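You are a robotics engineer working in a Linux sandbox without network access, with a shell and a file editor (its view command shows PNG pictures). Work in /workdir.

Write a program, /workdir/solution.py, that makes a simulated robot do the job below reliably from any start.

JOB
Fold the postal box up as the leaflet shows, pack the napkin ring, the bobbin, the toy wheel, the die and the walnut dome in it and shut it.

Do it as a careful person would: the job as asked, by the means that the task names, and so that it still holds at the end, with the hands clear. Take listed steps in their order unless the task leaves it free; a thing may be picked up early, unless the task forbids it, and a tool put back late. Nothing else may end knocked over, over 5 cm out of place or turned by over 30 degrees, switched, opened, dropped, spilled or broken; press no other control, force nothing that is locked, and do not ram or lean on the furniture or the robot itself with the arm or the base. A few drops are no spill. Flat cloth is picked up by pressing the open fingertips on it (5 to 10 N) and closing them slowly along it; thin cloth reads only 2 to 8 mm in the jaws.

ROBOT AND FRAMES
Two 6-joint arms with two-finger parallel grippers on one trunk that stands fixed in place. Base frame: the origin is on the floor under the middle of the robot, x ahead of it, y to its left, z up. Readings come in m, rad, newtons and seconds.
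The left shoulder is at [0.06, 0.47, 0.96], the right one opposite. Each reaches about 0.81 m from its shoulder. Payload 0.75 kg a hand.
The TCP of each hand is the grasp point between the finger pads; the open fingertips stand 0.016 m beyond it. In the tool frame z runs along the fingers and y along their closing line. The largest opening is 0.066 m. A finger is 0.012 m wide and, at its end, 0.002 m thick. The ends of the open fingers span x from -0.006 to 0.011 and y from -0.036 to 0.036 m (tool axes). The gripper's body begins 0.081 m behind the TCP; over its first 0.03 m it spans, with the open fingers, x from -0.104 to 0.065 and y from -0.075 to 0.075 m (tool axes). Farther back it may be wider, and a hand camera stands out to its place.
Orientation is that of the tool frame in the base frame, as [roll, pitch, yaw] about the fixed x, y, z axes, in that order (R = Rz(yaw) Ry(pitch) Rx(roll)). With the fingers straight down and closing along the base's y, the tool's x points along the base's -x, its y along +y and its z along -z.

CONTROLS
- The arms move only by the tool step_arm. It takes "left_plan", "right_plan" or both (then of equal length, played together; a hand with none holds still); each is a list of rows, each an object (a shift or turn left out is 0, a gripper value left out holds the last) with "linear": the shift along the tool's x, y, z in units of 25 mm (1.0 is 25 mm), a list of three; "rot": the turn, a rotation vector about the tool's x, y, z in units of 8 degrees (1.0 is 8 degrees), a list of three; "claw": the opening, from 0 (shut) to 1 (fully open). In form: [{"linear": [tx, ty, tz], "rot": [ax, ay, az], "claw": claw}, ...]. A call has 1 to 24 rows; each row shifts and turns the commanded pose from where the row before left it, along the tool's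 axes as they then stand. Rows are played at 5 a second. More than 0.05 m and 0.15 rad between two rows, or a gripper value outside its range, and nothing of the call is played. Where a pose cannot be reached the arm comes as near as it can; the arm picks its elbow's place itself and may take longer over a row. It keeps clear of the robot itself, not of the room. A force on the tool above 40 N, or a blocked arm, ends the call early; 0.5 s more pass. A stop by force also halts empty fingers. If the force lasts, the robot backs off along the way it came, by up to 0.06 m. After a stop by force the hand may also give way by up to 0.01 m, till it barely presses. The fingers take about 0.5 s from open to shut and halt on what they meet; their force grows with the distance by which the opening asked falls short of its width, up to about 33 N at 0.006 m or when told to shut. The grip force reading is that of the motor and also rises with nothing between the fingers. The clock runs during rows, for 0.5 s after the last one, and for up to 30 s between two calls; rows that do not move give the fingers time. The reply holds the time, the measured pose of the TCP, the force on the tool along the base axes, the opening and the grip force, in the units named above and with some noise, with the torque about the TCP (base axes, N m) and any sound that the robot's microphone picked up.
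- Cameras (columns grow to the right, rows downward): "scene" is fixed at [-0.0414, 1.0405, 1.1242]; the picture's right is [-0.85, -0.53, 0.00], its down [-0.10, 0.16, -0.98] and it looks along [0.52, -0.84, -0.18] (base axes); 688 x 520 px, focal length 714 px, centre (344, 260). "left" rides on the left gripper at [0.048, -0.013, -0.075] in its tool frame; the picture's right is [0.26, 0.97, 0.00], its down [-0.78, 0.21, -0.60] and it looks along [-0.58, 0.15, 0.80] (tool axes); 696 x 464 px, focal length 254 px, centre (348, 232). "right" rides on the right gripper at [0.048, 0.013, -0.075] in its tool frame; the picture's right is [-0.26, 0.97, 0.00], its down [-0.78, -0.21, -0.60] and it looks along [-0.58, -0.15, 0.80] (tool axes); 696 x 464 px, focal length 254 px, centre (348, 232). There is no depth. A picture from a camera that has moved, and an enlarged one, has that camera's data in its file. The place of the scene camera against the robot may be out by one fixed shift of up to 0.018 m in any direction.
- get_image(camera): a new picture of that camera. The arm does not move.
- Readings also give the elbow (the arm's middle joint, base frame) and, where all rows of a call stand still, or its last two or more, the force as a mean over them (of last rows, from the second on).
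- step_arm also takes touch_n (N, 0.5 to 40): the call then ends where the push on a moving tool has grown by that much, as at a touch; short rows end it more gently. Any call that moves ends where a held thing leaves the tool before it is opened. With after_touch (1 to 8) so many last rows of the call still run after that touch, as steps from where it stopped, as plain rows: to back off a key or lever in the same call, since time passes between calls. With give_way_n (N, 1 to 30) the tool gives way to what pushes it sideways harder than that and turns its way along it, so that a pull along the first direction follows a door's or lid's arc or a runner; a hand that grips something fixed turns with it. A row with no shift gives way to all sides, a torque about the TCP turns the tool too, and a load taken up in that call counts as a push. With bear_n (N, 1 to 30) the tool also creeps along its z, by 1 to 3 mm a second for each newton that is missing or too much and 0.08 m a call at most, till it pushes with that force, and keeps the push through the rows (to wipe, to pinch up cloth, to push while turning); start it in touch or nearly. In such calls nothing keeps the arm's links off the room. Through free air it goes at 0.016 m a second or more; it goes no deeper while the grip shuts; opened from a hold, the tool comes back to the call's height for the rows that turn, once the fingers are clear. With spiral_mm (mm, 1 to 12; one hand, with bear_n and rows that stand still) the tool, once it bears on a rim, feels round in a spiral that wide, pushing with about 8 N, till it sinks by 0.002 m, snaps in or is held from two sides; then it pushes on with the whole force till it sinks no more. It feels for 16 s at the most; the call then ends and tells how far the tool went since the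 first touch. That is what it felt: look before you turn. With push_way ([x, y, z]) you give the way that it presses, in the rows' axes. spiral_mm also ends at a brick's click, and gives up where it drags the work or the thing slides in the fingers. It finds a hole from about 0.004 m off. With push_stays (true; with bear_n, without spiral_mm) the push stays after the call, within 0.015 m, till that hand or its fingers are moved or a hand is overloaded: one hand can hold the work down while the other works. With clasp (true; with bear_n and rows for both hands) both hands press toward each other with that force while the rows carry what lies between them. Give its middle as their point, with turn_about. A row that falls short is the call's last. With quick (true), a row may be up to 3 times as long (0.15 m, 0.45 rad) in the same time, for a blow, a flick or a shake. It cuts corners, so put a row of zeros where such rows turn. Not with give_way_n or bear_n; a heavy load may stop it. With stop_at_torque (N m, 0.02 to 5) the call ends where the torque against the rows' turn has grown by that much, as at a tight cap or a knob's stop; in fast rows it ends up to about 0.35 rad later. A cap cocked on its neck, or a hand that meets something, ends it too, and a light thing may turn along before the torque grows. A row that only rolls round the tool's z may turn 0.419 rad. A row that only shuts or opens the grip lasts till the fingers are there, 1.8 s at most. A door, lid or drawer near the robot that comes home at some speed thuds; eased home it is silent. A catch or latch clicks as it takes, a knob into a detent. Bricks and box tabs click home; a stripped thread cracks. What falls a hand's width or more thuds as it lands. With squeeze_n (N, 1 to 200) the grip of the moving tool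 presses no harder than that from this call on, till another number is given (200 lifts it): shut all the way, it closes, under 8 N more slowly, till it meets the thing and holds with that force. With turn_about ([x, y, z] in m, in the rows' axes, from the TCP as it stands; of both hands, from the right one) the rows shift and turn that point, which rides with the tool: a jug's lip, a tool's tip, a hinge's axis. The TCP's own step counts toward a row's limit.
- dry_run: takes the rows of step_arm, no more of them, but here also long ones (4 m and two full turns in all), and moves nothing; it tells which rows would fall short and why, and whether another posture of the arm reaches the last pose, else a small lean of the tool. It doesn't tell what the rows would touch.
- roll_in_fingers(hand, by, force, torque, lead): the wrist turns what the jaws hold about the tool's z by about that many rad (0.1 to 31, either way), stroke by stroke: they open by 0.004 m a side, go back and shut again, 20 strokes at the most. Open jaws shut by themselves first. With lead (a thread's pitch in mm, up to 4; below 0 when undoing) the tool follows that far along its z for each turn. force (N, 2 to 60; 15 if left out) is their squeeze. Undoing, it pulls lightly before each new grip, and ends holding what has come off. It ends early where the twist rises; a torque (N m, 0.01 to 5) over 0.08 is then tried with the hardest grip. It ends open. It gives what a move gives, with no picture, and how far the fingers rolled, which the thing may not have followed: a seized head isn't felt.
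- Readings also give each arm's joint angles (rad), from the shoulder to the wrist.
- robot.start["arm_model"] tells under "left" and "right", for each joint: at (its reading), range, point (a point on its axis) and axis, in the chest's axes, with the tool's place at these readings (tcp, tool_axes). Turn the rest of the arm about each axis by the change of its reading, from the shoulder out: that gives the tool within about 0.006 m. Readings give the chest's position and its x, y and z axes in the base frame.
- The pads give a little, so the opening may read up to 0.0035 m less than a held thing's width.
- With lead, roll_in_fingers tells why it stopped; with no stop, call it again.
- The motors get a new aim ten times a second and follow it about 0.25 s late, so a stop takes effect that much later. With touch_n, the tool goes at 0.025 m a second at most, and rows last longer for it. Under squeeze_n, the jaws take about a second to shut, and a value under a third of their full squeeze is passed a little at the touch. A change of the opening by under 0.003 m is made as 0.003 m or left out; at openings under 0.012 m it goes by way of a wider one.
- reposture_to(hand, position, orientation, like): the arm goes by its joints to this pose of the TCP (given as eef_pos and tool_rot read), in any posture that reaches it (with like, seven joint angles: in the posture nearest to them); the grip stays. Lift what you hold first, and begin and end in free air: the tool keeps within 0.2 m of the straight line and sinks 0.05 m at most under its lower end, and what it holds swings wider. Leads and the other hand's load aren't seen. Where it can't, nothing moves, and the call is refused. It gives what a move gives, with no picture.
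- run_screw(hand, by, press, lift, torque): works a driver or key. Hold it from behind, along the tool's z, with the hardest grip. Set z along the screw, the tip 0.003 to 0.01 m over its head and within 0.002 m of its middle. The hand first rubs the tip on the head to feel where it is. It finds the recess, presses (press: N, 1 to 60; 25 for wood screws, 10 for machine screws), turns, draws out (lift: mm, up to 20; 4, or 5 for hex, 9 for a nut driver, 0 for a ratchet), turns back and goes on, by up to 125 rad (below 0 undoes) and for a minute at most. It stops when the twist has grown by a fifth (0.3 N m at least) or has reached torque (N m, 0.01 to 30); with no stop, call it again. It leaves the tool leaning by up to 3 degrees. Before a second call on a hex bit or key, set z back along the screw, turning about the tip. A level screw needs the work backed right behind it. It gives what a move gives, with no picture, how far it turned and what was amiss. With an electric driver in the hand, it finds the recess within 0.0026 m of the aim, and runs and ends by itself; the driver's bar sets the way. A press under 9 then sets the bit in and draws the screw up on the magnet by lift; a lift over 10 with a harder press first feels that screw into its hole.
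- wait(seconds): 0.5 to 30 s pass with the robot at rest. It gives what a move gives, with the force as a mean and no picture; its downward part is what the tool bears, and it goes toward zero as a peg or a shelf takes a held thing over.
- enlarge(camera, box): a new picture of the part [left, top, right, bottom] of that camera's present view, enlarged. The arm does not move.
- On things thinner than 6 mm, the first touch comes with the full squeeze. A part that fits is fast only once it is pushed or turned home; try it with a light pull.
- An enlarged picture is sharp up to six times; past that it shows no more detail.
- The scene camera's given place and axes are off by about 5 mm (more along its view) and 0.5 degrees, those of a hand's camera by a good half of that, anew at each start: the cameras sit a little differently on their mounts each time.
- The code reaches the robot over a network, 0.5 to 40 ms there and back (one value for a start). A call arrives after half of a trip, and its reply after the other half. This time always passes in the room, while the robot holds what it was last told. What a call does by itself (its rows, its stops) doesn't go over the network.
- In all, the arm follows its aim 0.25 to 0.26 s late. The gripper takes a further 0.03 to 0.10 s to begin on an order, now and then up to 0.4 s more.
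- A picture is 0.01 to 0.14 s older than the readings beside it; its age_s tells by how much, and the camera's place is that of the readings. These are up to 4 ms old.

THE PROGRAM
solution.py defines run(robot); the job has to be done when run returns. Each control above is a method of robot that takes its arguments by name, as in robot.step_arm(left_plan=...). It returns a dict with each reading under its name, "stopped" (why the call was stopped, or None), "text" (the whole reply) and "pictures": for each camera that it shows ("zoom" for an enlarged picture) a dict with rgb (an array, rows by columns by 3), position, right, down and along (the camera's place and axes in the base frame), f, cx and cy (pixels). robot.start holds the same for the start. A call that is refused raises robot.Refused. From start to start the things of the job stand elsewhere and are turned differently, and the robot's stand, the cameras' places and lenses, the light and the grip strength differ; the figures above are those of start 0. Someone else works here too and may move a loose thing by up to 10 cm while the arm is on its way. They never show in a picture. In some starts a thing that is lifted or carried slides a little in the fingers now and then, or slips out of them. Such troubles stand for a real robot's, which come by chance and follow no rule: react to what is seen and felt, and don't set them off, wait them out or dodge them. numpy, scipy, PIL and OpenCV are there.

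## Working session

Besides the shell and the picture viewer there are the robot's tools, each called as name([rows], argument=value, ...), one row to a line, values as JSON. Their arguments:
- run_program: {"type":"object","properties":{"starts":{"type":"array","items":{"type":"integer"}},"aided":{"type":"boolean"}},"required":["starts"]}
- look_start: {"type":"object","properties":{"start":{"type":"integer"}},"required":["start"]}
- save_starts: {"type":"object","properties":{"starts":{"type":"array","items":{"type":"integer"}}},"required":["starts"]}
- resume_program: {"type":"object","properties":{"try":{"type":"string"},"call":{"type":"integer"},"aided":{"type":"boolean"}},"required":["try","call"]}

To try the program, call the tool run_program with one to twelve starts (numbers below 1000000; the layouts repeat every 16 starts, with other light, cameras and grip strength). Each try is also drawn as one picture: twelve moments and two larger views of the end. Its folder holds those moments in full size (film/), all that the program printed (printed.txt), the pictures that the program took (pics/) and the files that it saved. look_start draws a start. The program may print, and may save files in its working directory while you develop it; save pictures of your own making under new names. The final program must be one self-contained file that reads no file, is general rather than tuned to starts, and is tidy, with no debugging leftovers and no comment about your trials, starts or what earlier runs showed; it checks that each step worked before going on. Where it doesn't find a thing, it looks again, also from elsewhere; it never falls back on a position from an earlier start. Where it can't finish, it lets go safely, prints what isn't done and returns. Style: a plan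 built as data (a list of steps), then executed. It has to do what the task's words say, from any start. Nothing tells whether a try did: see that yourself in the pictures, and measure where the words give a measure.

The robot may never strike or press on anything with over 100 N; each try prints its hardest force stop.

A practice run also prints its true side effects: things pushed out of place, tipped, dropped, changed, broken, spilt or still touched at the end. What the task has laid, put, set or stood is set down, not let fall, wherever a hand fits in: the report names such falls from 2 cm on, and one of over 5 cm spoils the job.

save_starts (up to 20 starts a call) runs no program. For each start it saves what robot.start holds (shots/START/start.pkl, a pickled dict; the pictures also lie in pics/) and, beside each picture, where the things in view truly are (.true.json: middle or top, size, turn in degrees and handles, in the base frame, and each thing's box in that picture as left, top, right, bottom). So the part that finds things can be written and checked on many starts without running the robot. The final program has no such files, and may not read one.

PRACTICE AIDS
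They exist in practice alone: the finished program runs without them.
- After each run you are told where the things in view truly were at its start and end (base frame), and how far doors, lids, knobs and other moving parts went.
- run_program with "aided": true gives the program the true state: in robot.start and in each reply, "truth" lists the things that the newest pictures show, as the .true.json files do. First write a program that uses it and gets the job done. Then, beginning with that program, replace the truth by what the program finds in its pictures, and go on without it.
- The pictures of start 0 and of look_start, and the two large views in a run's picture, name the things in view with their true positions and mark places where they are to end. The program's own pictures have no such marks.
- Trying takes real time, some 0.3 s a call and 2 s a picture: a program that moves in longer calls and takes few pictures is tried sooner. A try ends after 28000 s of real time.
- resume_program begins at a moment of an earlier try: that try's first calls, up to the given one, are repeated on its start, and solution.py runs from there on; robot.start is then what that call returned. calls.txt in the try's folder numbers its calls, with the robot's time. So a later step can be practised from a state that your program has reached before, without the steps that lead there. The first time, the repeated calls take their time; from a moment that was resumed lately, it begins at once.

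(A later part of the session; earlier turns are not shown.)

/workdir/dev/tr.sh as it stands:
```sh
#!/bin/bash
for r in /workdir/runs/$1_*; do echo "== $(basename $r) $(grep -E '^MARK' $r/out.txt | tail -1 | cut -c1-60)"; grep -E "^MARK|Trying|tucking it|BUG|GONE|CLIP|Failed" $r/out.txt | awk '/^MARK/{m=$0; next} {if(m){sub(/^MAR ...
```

run_program(starts=[65,76,77,78,79,80,81,82,83,84,85,86], aided=true)

```text
start 65: the program ran to its end; ended at 1776 s after 939 calls; force stops 2, the hardest at 40 N; side effects: none; picture: runs/120_start65/film.png
truly, at the start (base frame, m): postal box middle [0.261, -0.195, 0.741], turned 120.0 degrees; napkin ring middle [0.415, 0.015, 0.754], turned -128.0 degrees; postal box inside top [0.26, -0.195, 0.743], turned 120.0 degrees; bobbin middle [0.496, 0.049, 0.756], turned -125.0 degrees; toy wheel middle [0.463, -0.054, 0.75], turned -127.0 degrees; die middle [0.575, -0.016, 0.755], turned -102.0 degrees; walnut dome middle [0.571, -0.095, 0.754], turned -138.0 degrees; leaflet middle [0.423, -0.413, 0.873], turned -132.0 degrees; postal box right front ear middle [0.306, -0.05, 0.741], turned to -0.0 degrees (shut 90.0, open 0.0); postal box left front ear middle [0.408, -0.229, 0.741], turned to -0.0 degrees (shut 90.0, open 0.0); postal box left side middle [0.313, -0.284, 0.741], turned to 0.0 degrees (shut 90.0, open 0.0); postal box front wall middle [0.356, -0.141, 0.741], turned to -0.0 degrees (shut 90.0, open 0.0); postal box wall top middle [0.377, -0.129, 0.741], turned to -0.0 degrees (shut 90.0, open 0.0); postal box inner wall middle [0.398, -0.117, 0.741], turned to 0.0 degrees (shut 90.0, open 0.0); postal box left back ear middle [0.219, -0.337, 0.741], turned to 0.0 degrees (shut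 90.0, open 0.0); postal box back wall middle [0.167, -0.248, 0.741], turned to -0.0 degrees (shut 90.0, open 0.0)
truly, at the end (base frame, m): postal box inside top [0.384, -0.032, 0.743], turned 157.0 degrees; leaflet middle [0.437, -0.417, 0.873], turned -135.0 degrees; brass corner pin middle [0.518, 0.378, 0.788], turned -135.0 degrees; brass corner pin middle [0.552, 0.412, 0.788], turned -135.0 degrees; brass corner pin middle [0.552, 0.344, 0.788], turned -135.0 degrees; brass corner pin middle [0.586, 0.378, 0.788], turned -135.0 degrees; drilled pin block middle [0.552, 0.378, 0.758], turned -135.0 degrees
truly, parts that move: postal box right front ear turns from 90 (shut) to 0 (open) degrees: -0 at the start, -35.9 to 171.2 on the way, 89.5 at the end; postal box left front ear turns from 90 (shut) to 0 (open) degrees: -0 at the start, -39.5 to 171.8 on the way, 89.5 at the end; postal box left side turns from 90 (shut) to 0 (open) degrees: 0 at the start, 0 to 151.8 on the way, 89.6 at the end; postal box front wall turns from 90 (shut) to 0 (open) degrees: -0 at the start, -1.2 to 90.7 on the way, 89.4 at the end; postal box wall top turns from 90 (shut) to 0 (open) degrees: -0 at the start, -0.3 to 86.1 on the way, 83 at the end; postal box inner wall turns from 90 (shut) to 0 (open) degrees: 0 at the start, 0 to 122.7 on the way, 96 at the end; postal box left back ear turns from 90 (shut) to 0 (open) degrees: 0 at the start, -40 to 171.3 on the way, 90 at the end; postal box back wall turns from 90 (shut) to 0 (open) degrees: -0 at the start, -3.4 to 90.6 on the way, 87.6 at the end

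start 76: the program ran to its end; ended at 1872 s after 960 calls; force stops 0; side effects: none; picture: runs/120_start76/film.png
truly, at the start (base frame, m): postal box middle [0.277, -0.226, 0.741], turned 135.0 degrees; napkin ring middle [0.415, -0.021, 0.754], turned -156.0 degrees; postal box inside top [0.276, -0.227, 0.743], turned 135.0 degrees; bobbin middle [0.515, 0.066, 0.756], turned -105.0 degrees; toy wheel middle [0.492, -0.065, 0.75], turned -113.0 degrees; die middle [0.546, -0.118, 0.755], turned -159.0 degrees; walnut dome middle [0.606, -0.071, 0.754], turned -168.0 degrees; leaflet middle [0.399, -0.445, 0.873], turned -136.0 degrees; postal box left side middle [0.35, -0.299, 0.741], turned to 0.0 degrees (shut 90.0, open 0.0); postal box right front ear middle [0.283, -0.075, 0.741], turned to -0.0 degrees (shut 90.0, open 0.0); postal box left front ear middle [0.428, -0.221, 0.741], turned to -0.0 degrees (shut 90.0, open 0.0); postal box front wall middle [0.354, -0.149, 0.741], turned to -0.0 degrees (shut 90.0, open 0.0); postal box wall top middle [0.372, -0.132, 0.741], turned to 0.0 degrees (shut 90.0, open 0.0); postal box inner wall middle [0.389, -0.114, 0.741], turned to 0.0 degrees (shut 90.0, open 0.0); postal box left back ear middle [0.274, -0.374, 0.741], turned to 0.0 degrees (shut 90.0, open 0.0); postal box back wall middle [0.201, -0.302, 0.741], turned to -0.0 degrees (shut 90.0, open 0.0)
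truly, at the end (base frame, m): postal box inside top [0.42, -0.043, 0.743], turned 161.0 degrees; leaflet middle [0.399, -0.445, 0.873], turned -136.0 degrees; brass corner pin middle [0.518, 0.378, 0.788], turned -135.0 degrees; brass corner pin middle [0.552, 0.412, 0.788], turned -135.0 degrees; brass corner pin middle [0.552, 0.344, 0.788], turned -135.0 degrees; brass corner pin middle [0.586, 0.378, 0.788], turned -135.0 degrees; drilled pin block middle [0.552, 0.378, 0.758], turned -135.0 degrees
truly, parts that move: postal box left side turns from 90 (shut) to 0 (open) degrees: 0 at the start, 0 to 153.5 on the way, 89 at the end; postal box right front ear turns from 90 (shut) to 0 (open) degrees: -0 at the start, -34.9 to 172 on the way, 89.5 at the end; postal box left front ear turns from 90 (shut) to 0 (open) degrees: -0 at the start, -45.8 to 172 on the way, 89.5 at the end; postal box front wall turns from 90 (shut) to 0 (open) degrees: -0 at the start, -1.6 to 90.9 on the way, 89.4 at the end; postal box wall top turns from 90 (shut) to 0 (open) degrees: 0 at the start, -0.4 to 83.7 on the way, 81.2 at the end; postal box inner wall turns from 90 (shut) to 0 (open) degrees: 0 at the start, -0.1 to 154.1 on the way, 97.7 at the end; postal box left back ear turns from 90 (shut) to 0 (open) degrees: 0 at the start, -46.2 to 171.2 on the way, 89.3 at the end; postal box back wall turns from 90 (shut) to 0 (open) degrees: -0 at the start, -1.5 to 90.6 on the way, 87.3 at the end

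start 77: the program ran to its end; ended at 1905 s after 992 calls; force stops 1, the hardest at 40 N; side effects: none; picture: runs/120_start77/film.png
truly, at the start (base frame, m): postal box middle [0.27, -0.239, 0.741], turned 124.0 degrees; napkin ring middle [0.471, -0.063, 0.754], turned -118.0 degrees; postal box inside top [0.269, -0.24, 0.743], turned 124.0 degrees; bobbin middle [0.488, 0.062, 0.756], turned -115.0 degrees; toy wheel middle [0.36, -0.028, 0.75], turned -165.0 degrees; die middle [0.533, -0.163, 0.755], turned -89.0 degrees; walnut dome middle [0.569, -0.092, 0.754], turned -126.0 degrees; leaflet middle [0.421, -0.425, 0.873], turned -135.0 degrees; postal box left front ear middle [0.419, -0.264, 0.741], turned to -0.0 degrees (shut 90.0, open 0.0); postal box front wall middle [0.361, -0.179, 0.741], turned to -0.0 degrees (shut 90.0, open 0.0); postal box wall top middle [0.381, -0.166, 0.741], turned to -0.0 degrees (shut 90.0, open 0.0); postal box inner wall middle [0.402, -0.152, 0.742], turned to 0.0 degrees (shut 90.0, open 0.0); postal box left side middle [0.327, -0.325, 0.741], turned to 0.0 degrees (shut 90.0, open 0.0); postal box right front ear middle [0.306, -0.092, 0.741], turned to -0.0 degrees (shut 90.0, open 0.0); postal box right side middle [0.213, -0.153, 0.741], turned to 0.0 degrees (shut 90.0, open 0.0); postal box left back ear middle [0.238, -0.384, 0.741], turned to 0.0 degrees (shut 90.0, open 0.0)
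truly, at the end (base frame, m): postal box inside top [0.375, -0.103, 0.743], turned 159.0 degrees; leaflet middle [0.421, -0.425, 0.873], turned -135.0 degrees; brass corner pin middle [0.518, 0.378, 0.788], turned -135.0 degrees; brass corner pin middle [0.552, 0.412, 0.788], turned -135.0 degrees; brass corner pin middle [0.552, 0.344, 0.788], turned -135.0 degrees; brass corner pin middle [0.586, 0.378, 0.788], turned -135.0 degrees; drilled pin block middle [0.552, 0.378, 0.758], turned -135.0 degrees; postal box back wall middle [0.344, -0.183, 0.763], turned to 87.6 degrees (shut 90.0, open 0.0)
truly, parts that move: postal box left front ear turns from 90 (shut) to 0 (open) degrees: -0 at the start, -42.6 to 172 on the way, 89.5 at the end; postal box front wall turns from 90 (shut) to 0 (open) degrees: -0 at the start, -1.6 to 90.8 on the way, 89.4 at the end; postal box wall top turns from 90 (shut) to 0 (open) degrees: -0 at the start, -0.3 to 80.1 on the way, 79.3 at the end; postal box inner wall turns from 90 (shut) to 0 (open) degrees: 0 at the start, -0.1 to 125.1 on the way, 99.6 at the end; postal box left side turns from 90 (shut) to 0 (open) degrees: 0 at the start, 0 to 152.5 on the way, 88.6 at the end; postal box right front ear turns from 90 (shut) to 0 (open) degrees: -0 at the start, -33.4 to 168.8 on the way, 89.5 at the end; postal box right side turns from 90 (shut) to 0 (open) degrees: 0 at the start, 0 to 149.9 on the way, 89.5 at the end; postal box left back ear turns from 90 (shut) to 0 (open) degrees: 0 at the start, -43.1 to 172 on the way, 90 at the end

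start 78: the program ran to its end; ended at 1764 s after 917 calls; force stops 1, the hardest at 40 N; side effects: none; picture: runs/120_start78/film.png
truly, at the start (base frame, m): postal box middle [0.531, -0.196, 0.741], turned -175.0 degrees; napkin ring middle [0.456, 0.033, 0.754], turned -90.0 degrees; postal box inside top [0.531, -0.197, 0.743], turned -175.0 degrees; bobbin middle [0.549, 0.169, 0.756], turned -86.0 degrees; toy wheel middle [0.604, 0.059, 0.75], turned -82.0 degrees; die middle [0.572, 0.23, 0.755], turned -72.0 degrees; walnut dome middle [0.642, 0.137, 0.754], turned -84.0 degrees; postal box right front ear middle [0.418, -0.095, 0.741], turned to -0.0 degrees (shut 90.0, open 0.0); postal box right side middle [0.428, -0.205, 0.741], turned to 0.0 degrees (shut 90.0, open 0.0); postal box wall top middle [0.519, -0.063, 0.741], turned to 0.0 degrees (shut 90.0, open 0.0); postal box front wall middle [0.521, -0.088, 0.741], turned to -0.0 degrees (shut 90.0, open 0.0); postal box inner wall middle [0.517, -0.039, 0.741], turned to 0.0 degrees (shut 90.0, open 0.0); postal box right back ear middle [0.438, -0.312, 0.741], turned to 0.0 degrees (shut 90.0, open 0.0); postal box left front ear middle [0.623, -0.077, 0.741], turned to -0.0 degrees (shut 90.0, open 0.0); postal box back wall middle [0.54, -0.304, 0.741], turned to -0.0 degrees (shut 90.0, open 0.0); postal box left side middle [0.633, -0.187, 0.741], turned to 0.0 degrees (shut 90.0, open 0.0)
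truly, at the end (base frame, m): postal box middle [0.498, -0.007, 0.741], turned -170.0 degrees; napkin ring middle [0.638, 0.245, 0.754], turned -60.0 degrees; postal box inside top [0.498, -0.009, 0.743], turned -170.0 degrees; bobbin middle [0.56, 0.304, 0.756], turned -56.0 degrees; toy wheel middle [0.604, 0.059, 0.75], turned -82.0 degrees; die middle [0.572, 0.23, 0.755], turned -72.0 degrees; walnut dome middle [0.642, 0.137, 0.754], turned -84.0 degrees; brass corner pin middle [0.299, 0.481, 0.788], turned -90.0 degrees; brass corner pin middle [0.299, 0.433, 0.788], turned -90.0 degrees; brass corner pin middle [0.347, 0.481, 0.788], turned -90.0 degrees; brass corner pin middle [0.347, 0.433, 0.788], turned -90.0 degrees; drilled pin block middle [0.323, 0.457, 0.758], turned -90.0 degrees; cross divider middle [0.28, 0.602, 0.771], turned -90.0 degrees; cross divider middle [0.328, 0.602, 0.771], turned -90.0 degrees; cross divider middle [0.376, 0.602, 0.771], turned -90.0 degrees; small slotted board middle [0.328, 0.603, 0.749], turned -90.0 degrees
truly, parts that move: postal box right front ear turns from 90 (shut) to 0 (open) degrees: -0 at the start, -43.5 to 171.7 on the way, 89.5 at the end; postal box right side turns from 90 (shut) to 0 (open) degrees: 0 at the start, 0 to 153 on the way, 88.8 at the end; postal box wall top turns from 90 (shut) to 0 (open) degrees: 0 at the start, -0.3 to 81.3 on the way, 79.7 at the end; postal box front wall turns from 90 (shut) to 0 (open) degrees: -0 at the start, -3.1 to 90.7 on the way, 89.4 at the end; postal box inner wall turns from 90 (shut) to 0 (open) degrees: 0 at the start, 0 to 154.6 on the way, 99.2 at the end; postal box right back ear turns from 90 (shut) to 0 (open) degrees: 0 at the start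, -44 to 100.3 on the way, 52.6 at the end; postal box left front ear turns from 90 (shut) to 0 (open) degrees: -0 at the start, -35.1 to 170.8 on the way, 89.5 at the end; postal box back wall turns from 90 (shut) to 0 (open) degrees: -0 at the start, -0.6 to 1.6 on the way, -0 at the end

start 79: the program ran to its end; ended at 1924 s after 1007 calls; force stops 1, the hardest at 40 N; side effects: none; picture: runs/120_start79/film.png
truly, at the start (base frame, m): postal box middle [0.308, -0.21, 0.741], turned 140.0 degrees; napkin ring middle [0.46, 0.038, 0.754], turned -167.0 degrees; postal box inside top [0.307, -0.211, 0.743], turned 140.0 degrees; bobbin middle [0.519, 0.08, 0.756], turned -146.0 degrees; toy wheel middle [0.514, -0.096, 0.75], turned -135.0 degrees; die middle [0.545, 0.003, 0.755], turned -97.0 degrees; walnut dome middle [0.59, -0.114, 0.754], turned -120.0 degrees; leaflet middle [0.424, -0.413, 0.873], turned -133.0 degrees; postal box left side middle [0.388, -0.276, 0.741], turned to 0.0 degrees (shut 90.0, open 0.0); postal box left back ear middle [0.318, -0.358, 0.741], turned to 0.0 degrees (shut 90.0, open 0.0); postal box left front ear middle [0.458, -0.191, 0.741], turned to -0.0 degrees (shut 90.0, open 0.0); postal box back wall middle [0.239, -0.293, 0.741], turned to -0.0 degrees (shut 90.0, open 0.0); postal box front wall middle [0.378, -0.126, 0.741], turned to -0.0 degrees (shut 90.0, open 0.0); postal box left lid wing middle [0.243, -0.434, 0.741], turned to 0.0 degrees (shut 90.0, open 0.0); postal box wall top middle [0.394, -0.107, 0.741], turned to 0.0 degrees (shut 90.0, open 0.0); postal box inner wall middle [0.409, -0.089, 0.741], turned to 0.0 degrees (shut 90.0, open 0.0)
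truly, at the end (base frame, m): postal box middle [0.428, 0.006, 0.741], turned 146.0 degrees; postal box inside top [0.427, 0.004, 0.743], turned 146.0 degrees; leaflet middle [0.424, -0.413, 0.873], turned -133.0 degrees; brass corner pin middle [0.552, 0.344, 0.788], turned -135.0 degrees; brass corner pin middle [0.586, 0.378, 0.788], turned -135.0 degrees; drilled pin block middle [0.552, 0.378, 0.758], turned -135.0 degrees
truly, parts that move: postal box left side turns from 90 (shut) to 0 (open) degrees: 0 at the start, 0 to 152.5 on the way, 88.7 at the end; postal box left back ear turns from 90 (shut) to 0 (open) degrees: 0 at the start, -43.2 to 172 on the way, 89.4 at the end; postal box left front ear turns from 90 (shut) to 0 (open) degrees: -0 at the start, -42.7 to 172 on the way, 89.5 at the end; postal box back wall turns from 90 (shut) to 0 (open) degrees: -0 at the start, -2.2 to 90.6 on the way, 87.2 at the end; postal box front wall turns from 90 (shut) to 0 (open) degrees: -0 at the start, -1.9 to 90.9 on the way, 89.4 at the end; postal box left lid wing turns from 90 (shut) to 0 (open) degrees: 0 at the start, 0 to 172 on the way, 96.5 at the end; postal box wall top turns from 90 (shut) to 0 (open) degrees: 0 at the start, -0.4 to 83.1 on the way, 80.5 at the end; postal box inner wall turns from 90 (shut) to 0 (open) degrees: 0 at the start, -1.4 to 150.4 on the way, 98.4 at the end

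start 80: the program ran to its end; ended at 1875 s after 991 calls; force stops 0; side effects: none; picture: runs/120_start80/film.png
truly, at the start (base frame, m): postal box middle [0.539, -0.195, 0.741], turned 179.0 degrees; napkin ring middle [0.47, 0.077, 0.754], turned -84.0 degrees; postal box inside top [0.539, -0.196, 0.743], turned 179.0 degrees; bobbin middle [0.589, 0.221, 0.756], turned -76.0 degrees; toy wheel middle [0.591, 0.071, 0.75], turned -118.0 degrees; die middle [0.695, 0.192, 0.755], turned -42.0 degrees; walnut dome middle [0.663, 0.124, 0.754], turned -111.0 degrees; postal box right front ear middle [0.438, -0.083, 0.741], turned to -0.0 degrees (shut 90.0, open 0.0); postal box right side middle [0.436, -0.193, 0.741], turned to 0.0 degrees (shut 90.0, open 0.0); postal box front wall middle [0.541, -0.086, 0.741], turned to -0.0 degrees (shut 90.0, open 0.0); postal box wall top middle [0.541, -0.061, 0.741], turned to 0.0 degrees (shut 90.0, open 0.0); postal box inner wall middle [0.541, -0.037, 0.741], turned to 0.0 degrees (shut 90.0, open 0.0); brass corner pin middle [0.347, 0.433, 0.788], turned -90.0 degrees; brass corner pin middle [0.299, 0.433, 0.788], turned -90.0 degrees; postal box right back ear middle [0.434, -0.3, 0.741], turned to 0.0 degrees (shut 90.0, open 0.0); brass corner pin middle [0.347, 0.481, 0.788], turned -90.0 degrees
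truly, at the end (base frame, m): postal box inside top [0.469, 0.032, 0.743], turned -180.0 degrees; brass corner pin middle [0.299, 0.481, 0.788], turned -90.0 degrees; brass corner pin middle [0.299, 0.433, 0.788], turned -90.0 degrees; brass corner pin middle [0.347, 0.481, 0.788], turned -90.0 degrees; brass corner pin middle [0.347, 0.433, 0.788], turned -90.0 degrees; drilled pin block middle [0.323, 0.457, 0.758], turned -90.0 degrees; cross divider middle [0.28, 0.602, 0.771], turned -90.0 degrees; cross divider middle [0.328, 0.602, 0.771], turned -90.0 degrees; cross divider middle [0.376, 0.602, 0.771], turned -90.0 degrees; small slotted board middle [0.328, 0.603, 0.749], turned -90.0 degrees; walnut bay lid middle [0.46, 0.468, 0.756], turned -90.0 degrees; pine bay lid middle [0.46, 0.608, 0.756], turned -90.0 degrees; pine bay lid middle [0.546, 0.468, 0.756], turned -90.0 degrees
truly, parts that move: postal box right front ear turns from 90 (shut) to 0 (open) degrees: -0 at the start, -36.6 to 171.9 on the way, 89.5 at the end; postal box right side turns from 90 (shut) to 0 (open) degrees: 0 at the start, 0 to 150.9 on the way, 89.5 at the end; postal box front wall turns from 90 (shut) to 0 (open) degrees: -0 at the start, -3.2 to 90.8 on the way, 89.4 at the end; postal box wall top turns from 90 (shut) to 0 (open) degrees: 0 at the start, -0.3 to 81 on the way, 79.1 at the end; postal box inner wall turns from 90 (shut) to 0 (open) degrees: 0 at the start, 0 to 154.4 on the way, 99.8 at the end; postal box right back ear turns from 90 (shut) to 0 (open) degrees: 0 at the start, -37.1 to 169.4 on the way, 89.5 at the end; postal box back wall turns from 90 (shut) to 0 (open) degrees: -0 at the start, -1 to 90.6 on the way, 87.2 at the end; postal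 box left back ear turns from 90 (shut) to 0 (open) degrees: 0 at the start, -45.2 to 170.9 on the way, 89.6 at the end

start 81: the program ran to its end; ended at 2167 s after 1057 calls; force stops 0; side effects: none; picture: runs/120_start81/film.png
truly, at the start (base frame, m): postal box middle [0.262, -0.194, 0.741], turned 120.0 degrees; napkin ring middle [0.415, 0.015, 0.754], turned -128.0 degrees; postal box inside top [0.26, -0.195, 0.743], turned 120.0 degrees; bobbin middle [0.496, 0.049, 0.756], turned -125.0 degrees; toy wheel middle [0.463, -0.054, 0.75], turned -127.0 degrees; die middle [0.575, -0.016, 0.755], turned -102.0 degrees; walnut dome middle [0.571, -0.095, 0.754], turned -138.0 degrees; leaflet middle [0.423, -0.413, 0.873], turned -132.0 degrees; postal box left front ear middle [0.408, -0.229, 0.741], turned to -0.0 degrees (shut 90.0, open 0.0); postal box left side middle [0.313, -0.284, 0.741], turned to 0.0 degrees (shut 90.0, open 0.0); postal box right front ear middle [0.306, -0.05, 0.741], turned to -0.0 degrees (shut 90.0, open 0.0); postal box front wall middle [0.356, -0.141, 0.741], turned to -0.0 degrees (shut 90.0, open 0.0); postal box wall top middle [0.377, -0.129, 0.741], turned to -0.0 degrees (shut 90.0, open 0.0); postal box left back ear middle [0.219, -0.337, 0.741], turned to 0.0 degrees (shut 90.0, open 0.0); postal box inner wall middle [0.399, -0.116, 0.741], turned to 0.0 degrees (shut 90.0, open 0.0); postal box right side middle [0.21, -0.105, 0.741], turned to 0.0 degrees (shut 90.0, open 0.0)
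truly, at the end (base frame, m): postal box middle [0.38, -0.07, 0.741], turned 156.0 degrees; napkin ring middle [0.243, -0.401, 0.754], turned -27.0 degrees; postal box inside top [0.379, -0.072, 0.743], turned 156.0 degrees; bobbin middle [0.567, -0.161, 0.756], turned 160.0 degrees; toy wheel middle [0.636, -0.122, 0.75], turned -143.0 degrees; die middle [0.664, -0.021, 0.755], turned -105.0 degrees; walnut dome middle [0.571, -0.095, 0.754], turned -138.0 degrees; postal box lid flap middle [0.267, -0.322, 0.845], turned to 58.0 degrees (shut 90.0, open 0.0); leaflet middle [0.423, -0.413, 0.873], turned -132.0 degrees; postal box left lid wing middle [0.367, -0.279, 0.81], turned to 101.8 degrees (shut 90.0, open 0.0); postal box lid middle [0.298, -0.252, 0.794], turned to -1.5 degrees (shut 90.0, open 0.0); postal box right lid wing middle [0.23, -0.217, 0.811], turned to 92.9 degrees (shut 90.0, open 0.0); brass corner pin middle [0.518, 0.378, 0.788], turned -135.0 degrees; brass corner pin middle [0.552, 0.344, 0.788], turned -135.0 degrees; brass corner pin middle [0.586, 0.378, 0.788], turned -135.0 degrees; drilled pin block middle [0.552, 0.378, 0.758], turned -135.0 degrees
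truly, parts that move: postal box left front ear turns from 90 (shut) to 0 (open) degrees: -0 at the start, -37.6 to 171.8 on the way, 89.5 at the end; postal box left side turns from 90 (shut) to 0 (open) degrees: 0 at the start, 0 to 151.1 on the way, 88.9 at the end; postal box right front ear turns from 90 (shut) to 0 (open) degrees: -0 at the start, -21.8 to 169.8 on the way, 89.5 at the end; postal box front wall turns from 90 (shut) to 0 (open) degrees: -0 at the start, -1.3 to 90.9 on the way, 89.3 at the end; postal box wall top turns from 90 (shut) to 0 (open) degrees: -0 at the start, -0.4 to 88.1 on the way, 86 at the end; postal box left back ear turns from 90 (shut) to 0 (open) degrees: 0 at the start, -38.1 to 170.1 on the way, 88.9 at the end; postal box inner wall turns from 90 (shut) to 0 (open) degrees: 0 at the start, 0 to 122.8 on the way, 93.1 at the end; postal box right side turns from 90 (shut) to 0 (open) degrees: 0 at the start, 0 to 147.2 on the way, 88.9 at the end

start 82: the program ran to its end; ended at 1717 s after 893 calls; force stops 0; side effects: none; picture: runs/120_start82/film.png
truly, at the start (base frame, m): postal box middle [0.293, -0.206, 0.741], turned 138.0 degrees; napkin ring middle [0.449, 0.036, 0.754], turned -128.0 degrees; postal box inside top [0.292, -0.207, 0.743], turned 138.0 degrees; bobbin middle [0.49, 0.09, 0.756], turned -117.0 degrees; toy wheel middle [0.46, -0.045, 0.75], turned -143.0 degrees; die middle [0.545, -0.037, 0.755], turned -132.0 degrees; walnut dome middle [0.59, -0.097, 0.754], turned -157.0 degrees; leaflet middle [0.411, -0.426, 0.873], turned -135.0 degrees; postal box left side middle [0.369, -0.275, 0.741], turned to 0.0 degrees (shut 90.0, open 0.0); postal box left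 back ear middle [0.296, -0.355, 0.741], turned to 0.0 degrees (shut 90.0, open 0.0); postal box left front ear middle [0.444, -0.194, 0.741], turned to -0.0 degrees (shut 90.0, open 0.0); postal box right front ear middle [0.292, -0.055, 0.741], turned to -0.0 degrees (shut 90.0, open 0.0); postal box back wall middle [0.22, -0.286, 0.741], turned to -0.0 degrees (shut 90.0, open 0.0); postal box front wall middle [0.366, -0.126, 0.741], turned to -0.0 degrees (shut 90.0, open 0.0); postal box left lid wing middle [0.218, -0.427, 0.741], turned to 0.0 degrees (shut 90.0, open 0.0); postal box wall top middle [0.383, -0.108, 0.741], turned to 0.0 degrees (shut 90.0, open 0.0)
truly, at the end (base frame, m): postal box middle [0.443, 0.008, 0.741], turned 145.0 degrees; postal box inside top [0.442, 0.006, 0.743], turned 145.0 degrees; leaflet middle [0.411, -0.426, 0.873], turned -135.0 degrees; brass corner pin middle [0.518, 0.378, 0.788], turned -135.0 degrees; brass corner pin middle [0.552, 0.344, 0.788], turned -135.0 degrees; brass corner pin middle [0.586, 0.378, 0.788], turned -135.0 degrees; drilled pin block middle [0.552, 0.378, 0.758], turned -135.0 degrees
truly, parts that move: postal box left side turns from 90 (shut) to 0 (open) degrees: 0 at the start, 0 to 152.4 on the way, 88.8 at the end; postal box left back ear turns from 90 (shut) to 0 (open) degrees: 0 at the start, -42.5 to 172 on the way, 89.5 at the end; postal box left front ear turns from 90 (shut) to 0 (open) degrees: -0 at the start, -42 to 172 on the way, 89.5 at the end; postal box right front ear turns from 90 (shut) to 0 (open) degrees: -0 at the start, -37.3 to 171.5 on the way, 89.5 at the end; postal box back wall turns from 90 (shut) to 0 (open) degrees: -0 at the start, -2.9 to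 90.6 on the way, 87.3 at the end; postal box front wall turns from 90 (shut) to 0 (open) degrees: -0 at the start, -1.9 to 90.7 on the way, 89.3 at the end; postal box left lid wing turns from 90 (shut) to 0 (open) degrees: 0 at the start, 0 to 172 on the way, 97 at the end; postal box wall top turns from 90 (shut) to 0 (open) degrees: 0 at the start, -0.4 to 85.9 on the way, 83.9 at the end

start 83: the program ran to its end; ended at 1827 s after 963 calls; force stops 0; side effects: none; picture: runs/120_start83/film.png
truly, at the start (base frame, m): postal box middle [0.255, -0.203, 0.741], turned 140.0 degrees; napkin ring middle [0.468, 0.045, 0.754], turned -119.0 degrees; postal box inside top [0.254, -0.204, 0.743], turned 140.0 degrees; bobbin middle [0.523, 0.001, 0.756], turned -124.0 degrees; toy wheel middle [0.474, -0.061, 0.75], turned -117.0 degrees; die middle [0.605, -0.07, 0.755], turned -96.0 degrees; walnut dome middle [0.562, -0.12, 0.754], turned -128.0 degrees; postal box inner wall middle [0.356, -0.082, 0.741], turned to 0.0 degrees (shut 90.0, open 0.0); postal box right front ear middle [0.247, -0.052, 0.741], turned to -0.0 degrees (shut 90.0, open 0.0); postal box wall top middle [0.34, -0.101, 0.741], turned to 0.0 degrees (shut 90.0, open 0.0); postal box front wall middle [0.324, -0.12, 0.741], turned to -0.0 degrees (shut 90.0, open 0.0); leaflet middle [0.421, -0.424, 0.873], turned -136.0 degrees; postal box left side middle [0.334, -0.269, 0.741], turned to 0.0 degrees (shut 90.0, open 0.0); postal box left front ear middle [0.405, -0.184, 0.741], turned to -0.0 degrees (shut 90.0, open 0.0); postal box right side middle [0.176, -0.137, 0.741], turned to 0.0 degrees (shut 90.0, open 0.0); postal box left back ear middle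 [0.265, -0.352, 0.741], turned to 0.0 degrees (shut 90.0, open 0.0)
truly, at the end (base frame, m): postal box middle [0.452, -0.063, 0.741], turned 143.0 degrees; postal box inside top [0.451, -0.064, 0.743], turned 143.0 degrees; leaflet middle [0.421, -0.424, 0.873], turned -136.0 degrees
truly, parts that move: postal box inner wall turns from 90 (shut) to 0 (open) degrees: 0 at the start, -0.2 to 152.4 on the way, 97.9 at the end; postal box right front ear turns from 90 (shut) to 0 (open) degrees: -0 at the start, -40.3 to 170.8 on the way, 89.5 at the end; postal box wall top turns from 90 (shut) to 0 (open) degrees: 0 at the start, -0.3 to 83.9 on the way, 81 at the end; postal box front wall turns from 90 (shut) to 0 (open) degrees: -0 at the start, -1.1 to 90.9 on the way, 89.4 at the end; postal box left side turns from 90 (shut) to 0 (open) degrees: 0 at the start, 0 to 151.7 on the way, 88.7 at the end; postal box left front ear turns from 90 (shut) to 0 (open) degrees: -0 at the start, -39.4 to 171.2 on the way, 89.5 at the end; postal box right side turns from 90 (shut) to 0 (open) degrees: 0 at the start, 0 to 151.9 on the way, 89.5 at the end; postal box left back ear turns from 90 (shut) to 0 (open) degrees: 0 at the start, -39.9 to 172 on the way, 89.5 at the end

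start 84: the program ran to its end; ended at 1795 s after 962 calls; force stops 2, the hardest at 40 N; side effects: none; picture: runs/120_start84/film.png
truly, at the start (base frame, m): postal box middle [0.295, -0.21, 0.741], turned 130.0 degrees; napkin ring middle [0.428, 0.033, 0.754], turned -147.0 degrees; postal box inside top [0.294, -0.211, 0.743], turned 130.0 degrees; bobbin middle [0.492, 0.074, 0.756], turned -161.0 degrees; toy wheel middle [0.491, -0.021, 0.75], turned -155.0 degrees; die middle [0.563, -0.118, 0.755], turned -114.0 degrees; walnut dome middle [0.592, -0.06, 0.754], turned -144.0 degrees; postal box right front ear middle [0.313, -0.06, 0.741], turned to -0.0 degrees (shut 90.0, open 0.0); leaflet middle [0.407, -0.428, 0.873], turned -133.0 degrees; postal box left side middle [0.361, -0.289, 0.741], turned to 0.0 degrees (shut 90.0, open 0.0); postal box front wall middle [0.378, -0.14, 0.741], turned to 0.0 degrees (shut 90.0, open 0.0); postal box left front ear middle [0.446, -0.218, 0.741], turned to -0.0 degrees (shut 90.0, open 0.0); postal box wall top middle [0.397, -0.124, 0.741], turned to 0.0 degrees (shut 90.0, open 0.0); postal box inner wall middle [0.416, -0.109, 0.741], turned to 0.0 degrees (shut 90.0, open 0.0); postal box back wall middle [0.212, -0.28, 0.741], turned to -0.0 degrees (shut 90.0, open 0.0); postal box left back ear middle [0.279, -0.358, 0.742], turned to 0.0 degrees (shut 90.0, open 0.0)
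truly, at the end (base frame, m): postal box middle [0.439, -0.015, 0.741], turned 144.0 degrees; postal box inside top [0.438, -0.016, 0.743], turned 144.0 degrees; leaflet middle [0.407, -0.428, 0.873], turned -133.0 degrees
truly, parts that move: postal box right front ear turns from 90 (shut) to 0 (open) degrees: -0 at the start, -31.7 to 172 on the way, 89.5 at the end; postal box left side turns from 90 (shut) to 0 (open) degrees: 0 at the start, 0 to 150.3 on the way, 88.6 at the end; postal box front wall turns from 90 (shut) to 0 (open) degrees: 0 at the start, -0.9 to 90.7 on the way, 89.4 at the end; postal box left front ear turns from 90 (shut) to 0 (open) degrees: -0 at the start, -36 to 172 on the way, 89.5 at the end; postal box wall top turns from 90 (shut) to 0 (open) degrees: 0 at the start, -0.4 to 82.3 on the way, 79.8 at the end; postal box inner wall turns from 90 (shut) to 0 (open) degrees: 0 at the start, 0 to 154.4 on the way, 99.1 at the end; postal box back wall turns from 90 (shut) to 0 (open) degrees: -0 at the start, -1.3 to 90.6 on the way, 87.2 at the end; postal box left back ear turns from 90 (shut) to 0 (open) degrees: 0 at the start, -36.5 to 172 on the way, 89.7 at the end

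start 85: the program ran to its end; ended at 2303 s after 1238 calls; force stops 11, the hardest at 50 N; side effects: none; picture: runs/120_start85/film.png
truly, at the start (base frame, m): postal box middle [0.314, -0.273, 0.741], turned 130.0 degrees; napkin ring middle [0.455, 0.01, 0.754], turned -165.0 degrees; postal box inside top [0.312, -0.274, 0.743], turned 130.0 degrees; bobbin middle [0.572, -0.046, 0.756], turned -160.0 degrees; toy wheel middle [0.501, -0.078, 0.75], turned -154.0 degrees; die middle [0.609, -0.084, 0.755], turned -137.0 degrees; walnut dome middle [0.552, -0.155, 0.754], turned -124.0 degrees; leaflet middle [0.445, -0.469, 0.873], turned -135.0 degrees; postal box left side middle [0.38, -0.352, 0.741], turned to 0.0 degrees (shut 90.0, open 0.0); postal box left front ear middle [0.464, -0.281, 0.741], turned to -0.0 degrees (shut 90.0, open 0.0); postal box left back ear middle [0.297, -0.421, 0.741], turned to 0.0 degrees (shut 90.0, open 0.0); postal box front wall middle [0.397, -0.203, 0.741], turned to -0.0 degrees (shut 90.0, open 0.0); postal box wall top middle [0.416, -0.187, 0.741], turned to 0.0 degrees (shut 90.0, open 0.0); postal box inner wall middle [0.435, -0.172, 0.741], turned to 0.0 degrees (shut 90.0, open 0.0); postal box back wall middle [0.23, -0.342, 0.741], turned to -0.0 degrees (shut 90.0, open 0.0); postal box left lid wing middle [0.209, -0.482, 0.741], turned to 0.0 degrees (shut 90.0, open 0.0)
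truly, at the end (base frame, m): postal box inside top [0.452, -0.033, 0.743], turned 148.0 degrees; leaflet middle [0.445, -0.469, 0.873], turned -135.0 degrees; brass corner pin middle [0.553, 0.343, 0.788], turned -135.0 degrees; brass corner pin middle [0.587, 0.377, 0.788], turned -135.0 degrees
truly, parts that move: postal box left side turns from 90 (shut) to 0 (open) degrees: 0 at the start, 0 to 151.6 on the way, 88.6 at the end; postal box left front ear turns from 90 (shut) to 0 (open) degrees: -0 at the start, -39.2 to 172 on the way, 89.5 at the end; postal box left back ear turns from 90 (shut) to 0 (open) degrees: 0 at the start, -39.6 to 171.9 on the way, 89.6 at the end; postal box front wall turns from 90 (shut) to 0 (open) degrees: -0 at the start, -1.1 to 90.8 on the way, 89.4 at the end; postal box wall top turns from 90 (shut) to 0 (open) degrees: 0 at the start, -0.4 to 81.1 on the way, 80 at the end; postal box inner wall turns from 90 (shut) to 0 (open) degrees: 0 at the start, 0 to 132 on the way, 98.9 at the end; postal box back wall turns from 90 (shut) to 0 (open) degrees: -0 at the start, -1.2 to 90.6 on the way, 87.2 at the end; postal box left lid wing turns from 90 (shut) to 0 (open) degrees: 0 at the start, 0 to 172 on the way, 95.5 at the end

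start 86: the program ran to its end; ended at 1837 s after 977 calls; force stops 1, the hardest at 47 N; side effects: none; picture: runs/120_start86/film.png
truly, at the start (base frame, m): postal box middle [0.271, -0.194, 0.741], turned 127.0 degrees; napkin ring middle [0.447, -0.059, 0.754], turned -137.0 degrees; postal box inside top [0.27, -0.195, 0.743], turned 127.0 degrees; bobbin middle [0.453, 0.067, 0.756], turned -118.0 degrees; toy wheel middle [0.491, -0.11, 0.75], turned -134.0 degrees; die middle [0.597, -0.049, 0.755], turned -134.0 degrees; walnut dome middle [0.56, -0.086, 0.754], turned -141.0 degrees; leaflet middle [0.421, -0.425, 0.873], turned -135.0 degrees; postal box left front ear middle [0.421, -0.211, 0.741], turned to -0.0 degrees (shut 90.0, open 0.0); postal box left side middle [0.333, -0.277, 0.741], turned to 0.0 degrees (shut 90.0, open 0.0); postal box front wall middle [0.358, -0.129, 0.741], turned to -0.0 degrees (shut 90.0, open 0.0); postal box wall top middle [0.378, -0.114, 0.741], turned to -0.0 degrees (shut 90.0, open 0.0); postal box inner wall middle [0.398, -0.1, 0.741], turned to 0.0 degrees (shut 90.0, open 0.0); postal box left back ear middle [0.246, -0.34, 0.741], turned to 0.0 degrees (shut 90.0, open 0.0); postal box right front ear middle [0.298, -0.045, 0.741], turned to -0.0 degrees (shut 90.0, open 0.0); postal box back wall middle [0.184, -0.258, 0.741], turned to -0.0 degrees (shut 90.0, open 0.0)
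truly, at the end (base frame, m): postal box middle [0.435, -0.023, 0.741], turned 146.0 degrees; postal box inside top [0.434, -0.025, 0.743], turned 146.0 degrees; leaflet middle [0.421, -0.425, 0.873], turned -135.0 degrees; brass corner pin middle [0.518, 0.378, 0.788], turned -135.0 degrees; brass corner pin middle [0.552, 0.412, 0.788], turned -135.0 degrees; brass corner pin middle [0.552, 0.344, 0.788], turned -135.0 degrees; brass corner pin middle [0.586, 0.378, 0.788], turned -135.0 degrees; drilled pin block middle [0.552, 0.378, 0.758], turned -135.0 degrees
truly, parts that move: postal box left front ear turns from 90 (shut) to 0 (open) degrees: -0 at the start, -42.4 to 166.3 on the way, 89.5 at the end; postal box left side turns from 90 (shut) to 0 (open) degrees: 0 at the start, 0 to 152.4 on the way, 88.9 at the end; postal box front wall turns from 90 (shut) to 0 (open) degrees: -0 at the start, -1.7 to 90.8 on the way, 89.3 at the end; postal box wall top turns from 90 (shut) to 0 (open) degrees: -0 at the start, -0.3 to 88.4 on the way, 86.2 at the end; postal box inner wall turns from 90 (shut) to 0 (open) degrees: 0 at the start, -0.2 to 124.3 on the way, 92.8 at the end; postal box left back ear turns from 90 (shut) to 0 (open) degrees: 0 at the start, -42.8 to 171.7 on the way, 89.6 at the end; postal box right front ear turns from 90 (shut) to 0 (open) degrees: -0 at the start, -32.6 to 170.7 on the way, 89.5 at the end; postal box back wall turns from 90 (shut) to 0 (open) degrees: -0 at the start, -1.2 to 90.6 on the way, 87.2 at the end
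```

```bash
cd /workdir; bash dev/tr.sh 120
```

```text
== 120_start65 MARK 937 1770s 1328s  [30] end
  [3] fold the left side to 24 degrees
     a move of the right arm was stopped in row 4 (right hand): the force on the tool passed its limit at 40 N (the
  [17] fold the left lid wing to 50 degrees
     a move of the right arm was stopped in row 1 (right hand): the force on the tool passed its limit at 40 N (the
== 120_start76 MARK 958 1865s 1342s  [30] end
  [0] fold the right side to 24 degrees
     the toy wheel was not where it had been seen.
  [23] pack the napkin ring
     the napkin ring was not where it had been seen.
== 120_start77 MARK 990 1898s 1369s  [30] end
  [15] fold the right lid wing to 50 degrees
     a move of the right arm was stopped in row 6 (right hand): the force on the tool passed its limit at 40 N (the
  [23] pack the napkin ring
     the box has moved.
== 120_start78 MARK 844 1638s 1296s  [14] lock the front wall
  [3] fold the left side to 24 degrees
     a move of the right arm was stopped in row 1 (right hand): the force on the tool passed its limit at 40 N (the
  [12] fold the inner wall to 74 degrees
     the box could not be brought into place.
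  [14] lock the front wall
        CLIP 907 row 3 (row 3: the arm would meet the other arm; short by 0.007 m and 0.017 rad)
     the right arm could not go on.
     the right arm has no free way.
     the right arm has no free way.
     the right arm has no free way.
     the right arm has no free way.
     the right arm has no free way.
     the right arm has no free way.
     the right arm has no free way.
         raise Failed(f"could not {step.what}")
     lib.Failed: could not lock the front wall
== 120_start79 MARK 1005 1918s 1369s  [30] end
  [3] fold the left side to 24 degrees
     a move of the right arm was stopped in row 3 (right hand): the force on the tool passed its limit at 40 N (the
== 120_start80 MARK 989 1869s 1408s  [30] end
  [26] pack the die
     the die was not where it had been seen.
== 120_start81 MARK 768 1430s 1066s  [23] pack the napkin ring
  [8] turn the right back ear in
     the die was not where it had been seen.
  [23] pack the napkin ring
     no hand can bring the napkin ring there.
     no hand can bring the napkin ring there.
     no hand can bring the napkin ring there.
     no hand can bring the napkin ring there.
     no hand can bring the napkin ring there.
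     no hand can bring the napkin ring there.
     no hand can bring the napkin ring there.
     no hand can bring the napkin ring there.
         raise Failed(f"could not {step.what}")
     lib.Failed: could not pack the napkin ring
== 120_start82 MARK 891 1711s 1196s  [30] end
== 120_start83 MARK 961 1820s 1308s  [30] end
== 120_start84 MARK 960 1789s 1303s  [30] end
  [2] fold the right side to 84 degrees
     a move of the right arm was stopped in row 8 (right hand): the force on the tool passed its limit at 40 N (the
  [3] fold the left side to 24 degrees
     a move of the right arm was stopped in row 4 (right hand): the force on the tool passed its limit at 40 N (the
  [27] pack the walnut dome
       880 packed ['napkin ring', 'bobbin', 'toy wheel', 'die', 'walnut dome'] GONE ['bobbin']
== 120_start85 MARK 1236 2297s 1593s  [30] end
  [19] fold the lid flap to 25 degrees
     a move of the right arm was stopped in row 3 (right hand): the force on the tool passed its limit at 42 N (the
     a move of the right arm was stopped in row 1 (right hand): the force on the tool passed its limit at 40 N (the
     a move of the right arm was stopped in row 1 (right hand): the force on the tool passed its limit at 42 N (the
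     a move of the right arm was stopped in row 1 (right hand): the force on the tool passed its limit at 50 N (the
     a move of the right arm was stopped in row 1 (right hand): the force on the tool passed its limit at 42 N (the
     a move of the right arm was stopped in row 1 (right hand): the force on the tool passed its limit at 42 N (the
     a move of the right arm was stopped in row 1 (right hand): the force on the tool passed its limit at 40 N (the
     a move of the right arm was stopped in row 1 (right hand): the force on the tool passed its limit at 40 N (the
     a move of the right arm was stopped in row 1 (right hand): the force on the tool passed its limit at 42 N (the
     a move of the right arm was stopped in row 1 (right hand): the force on the tool passed its limit at 40 N (the
     a move of the right arm was stopped in row 1 (right hand): the force on the tool passed its limit at 40 N (the
== 120_start86 MARK 975 1830s 1370s  [30] end
  [0] fold the right side to 24 degrees
     the toy wheel was not where it had been seen.
  [17] fold the left lid wing to 50 degrees
     a move of the right arm was stopped in row 10 (right hand): the force on the tool passed its limit at 47 N (th
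```

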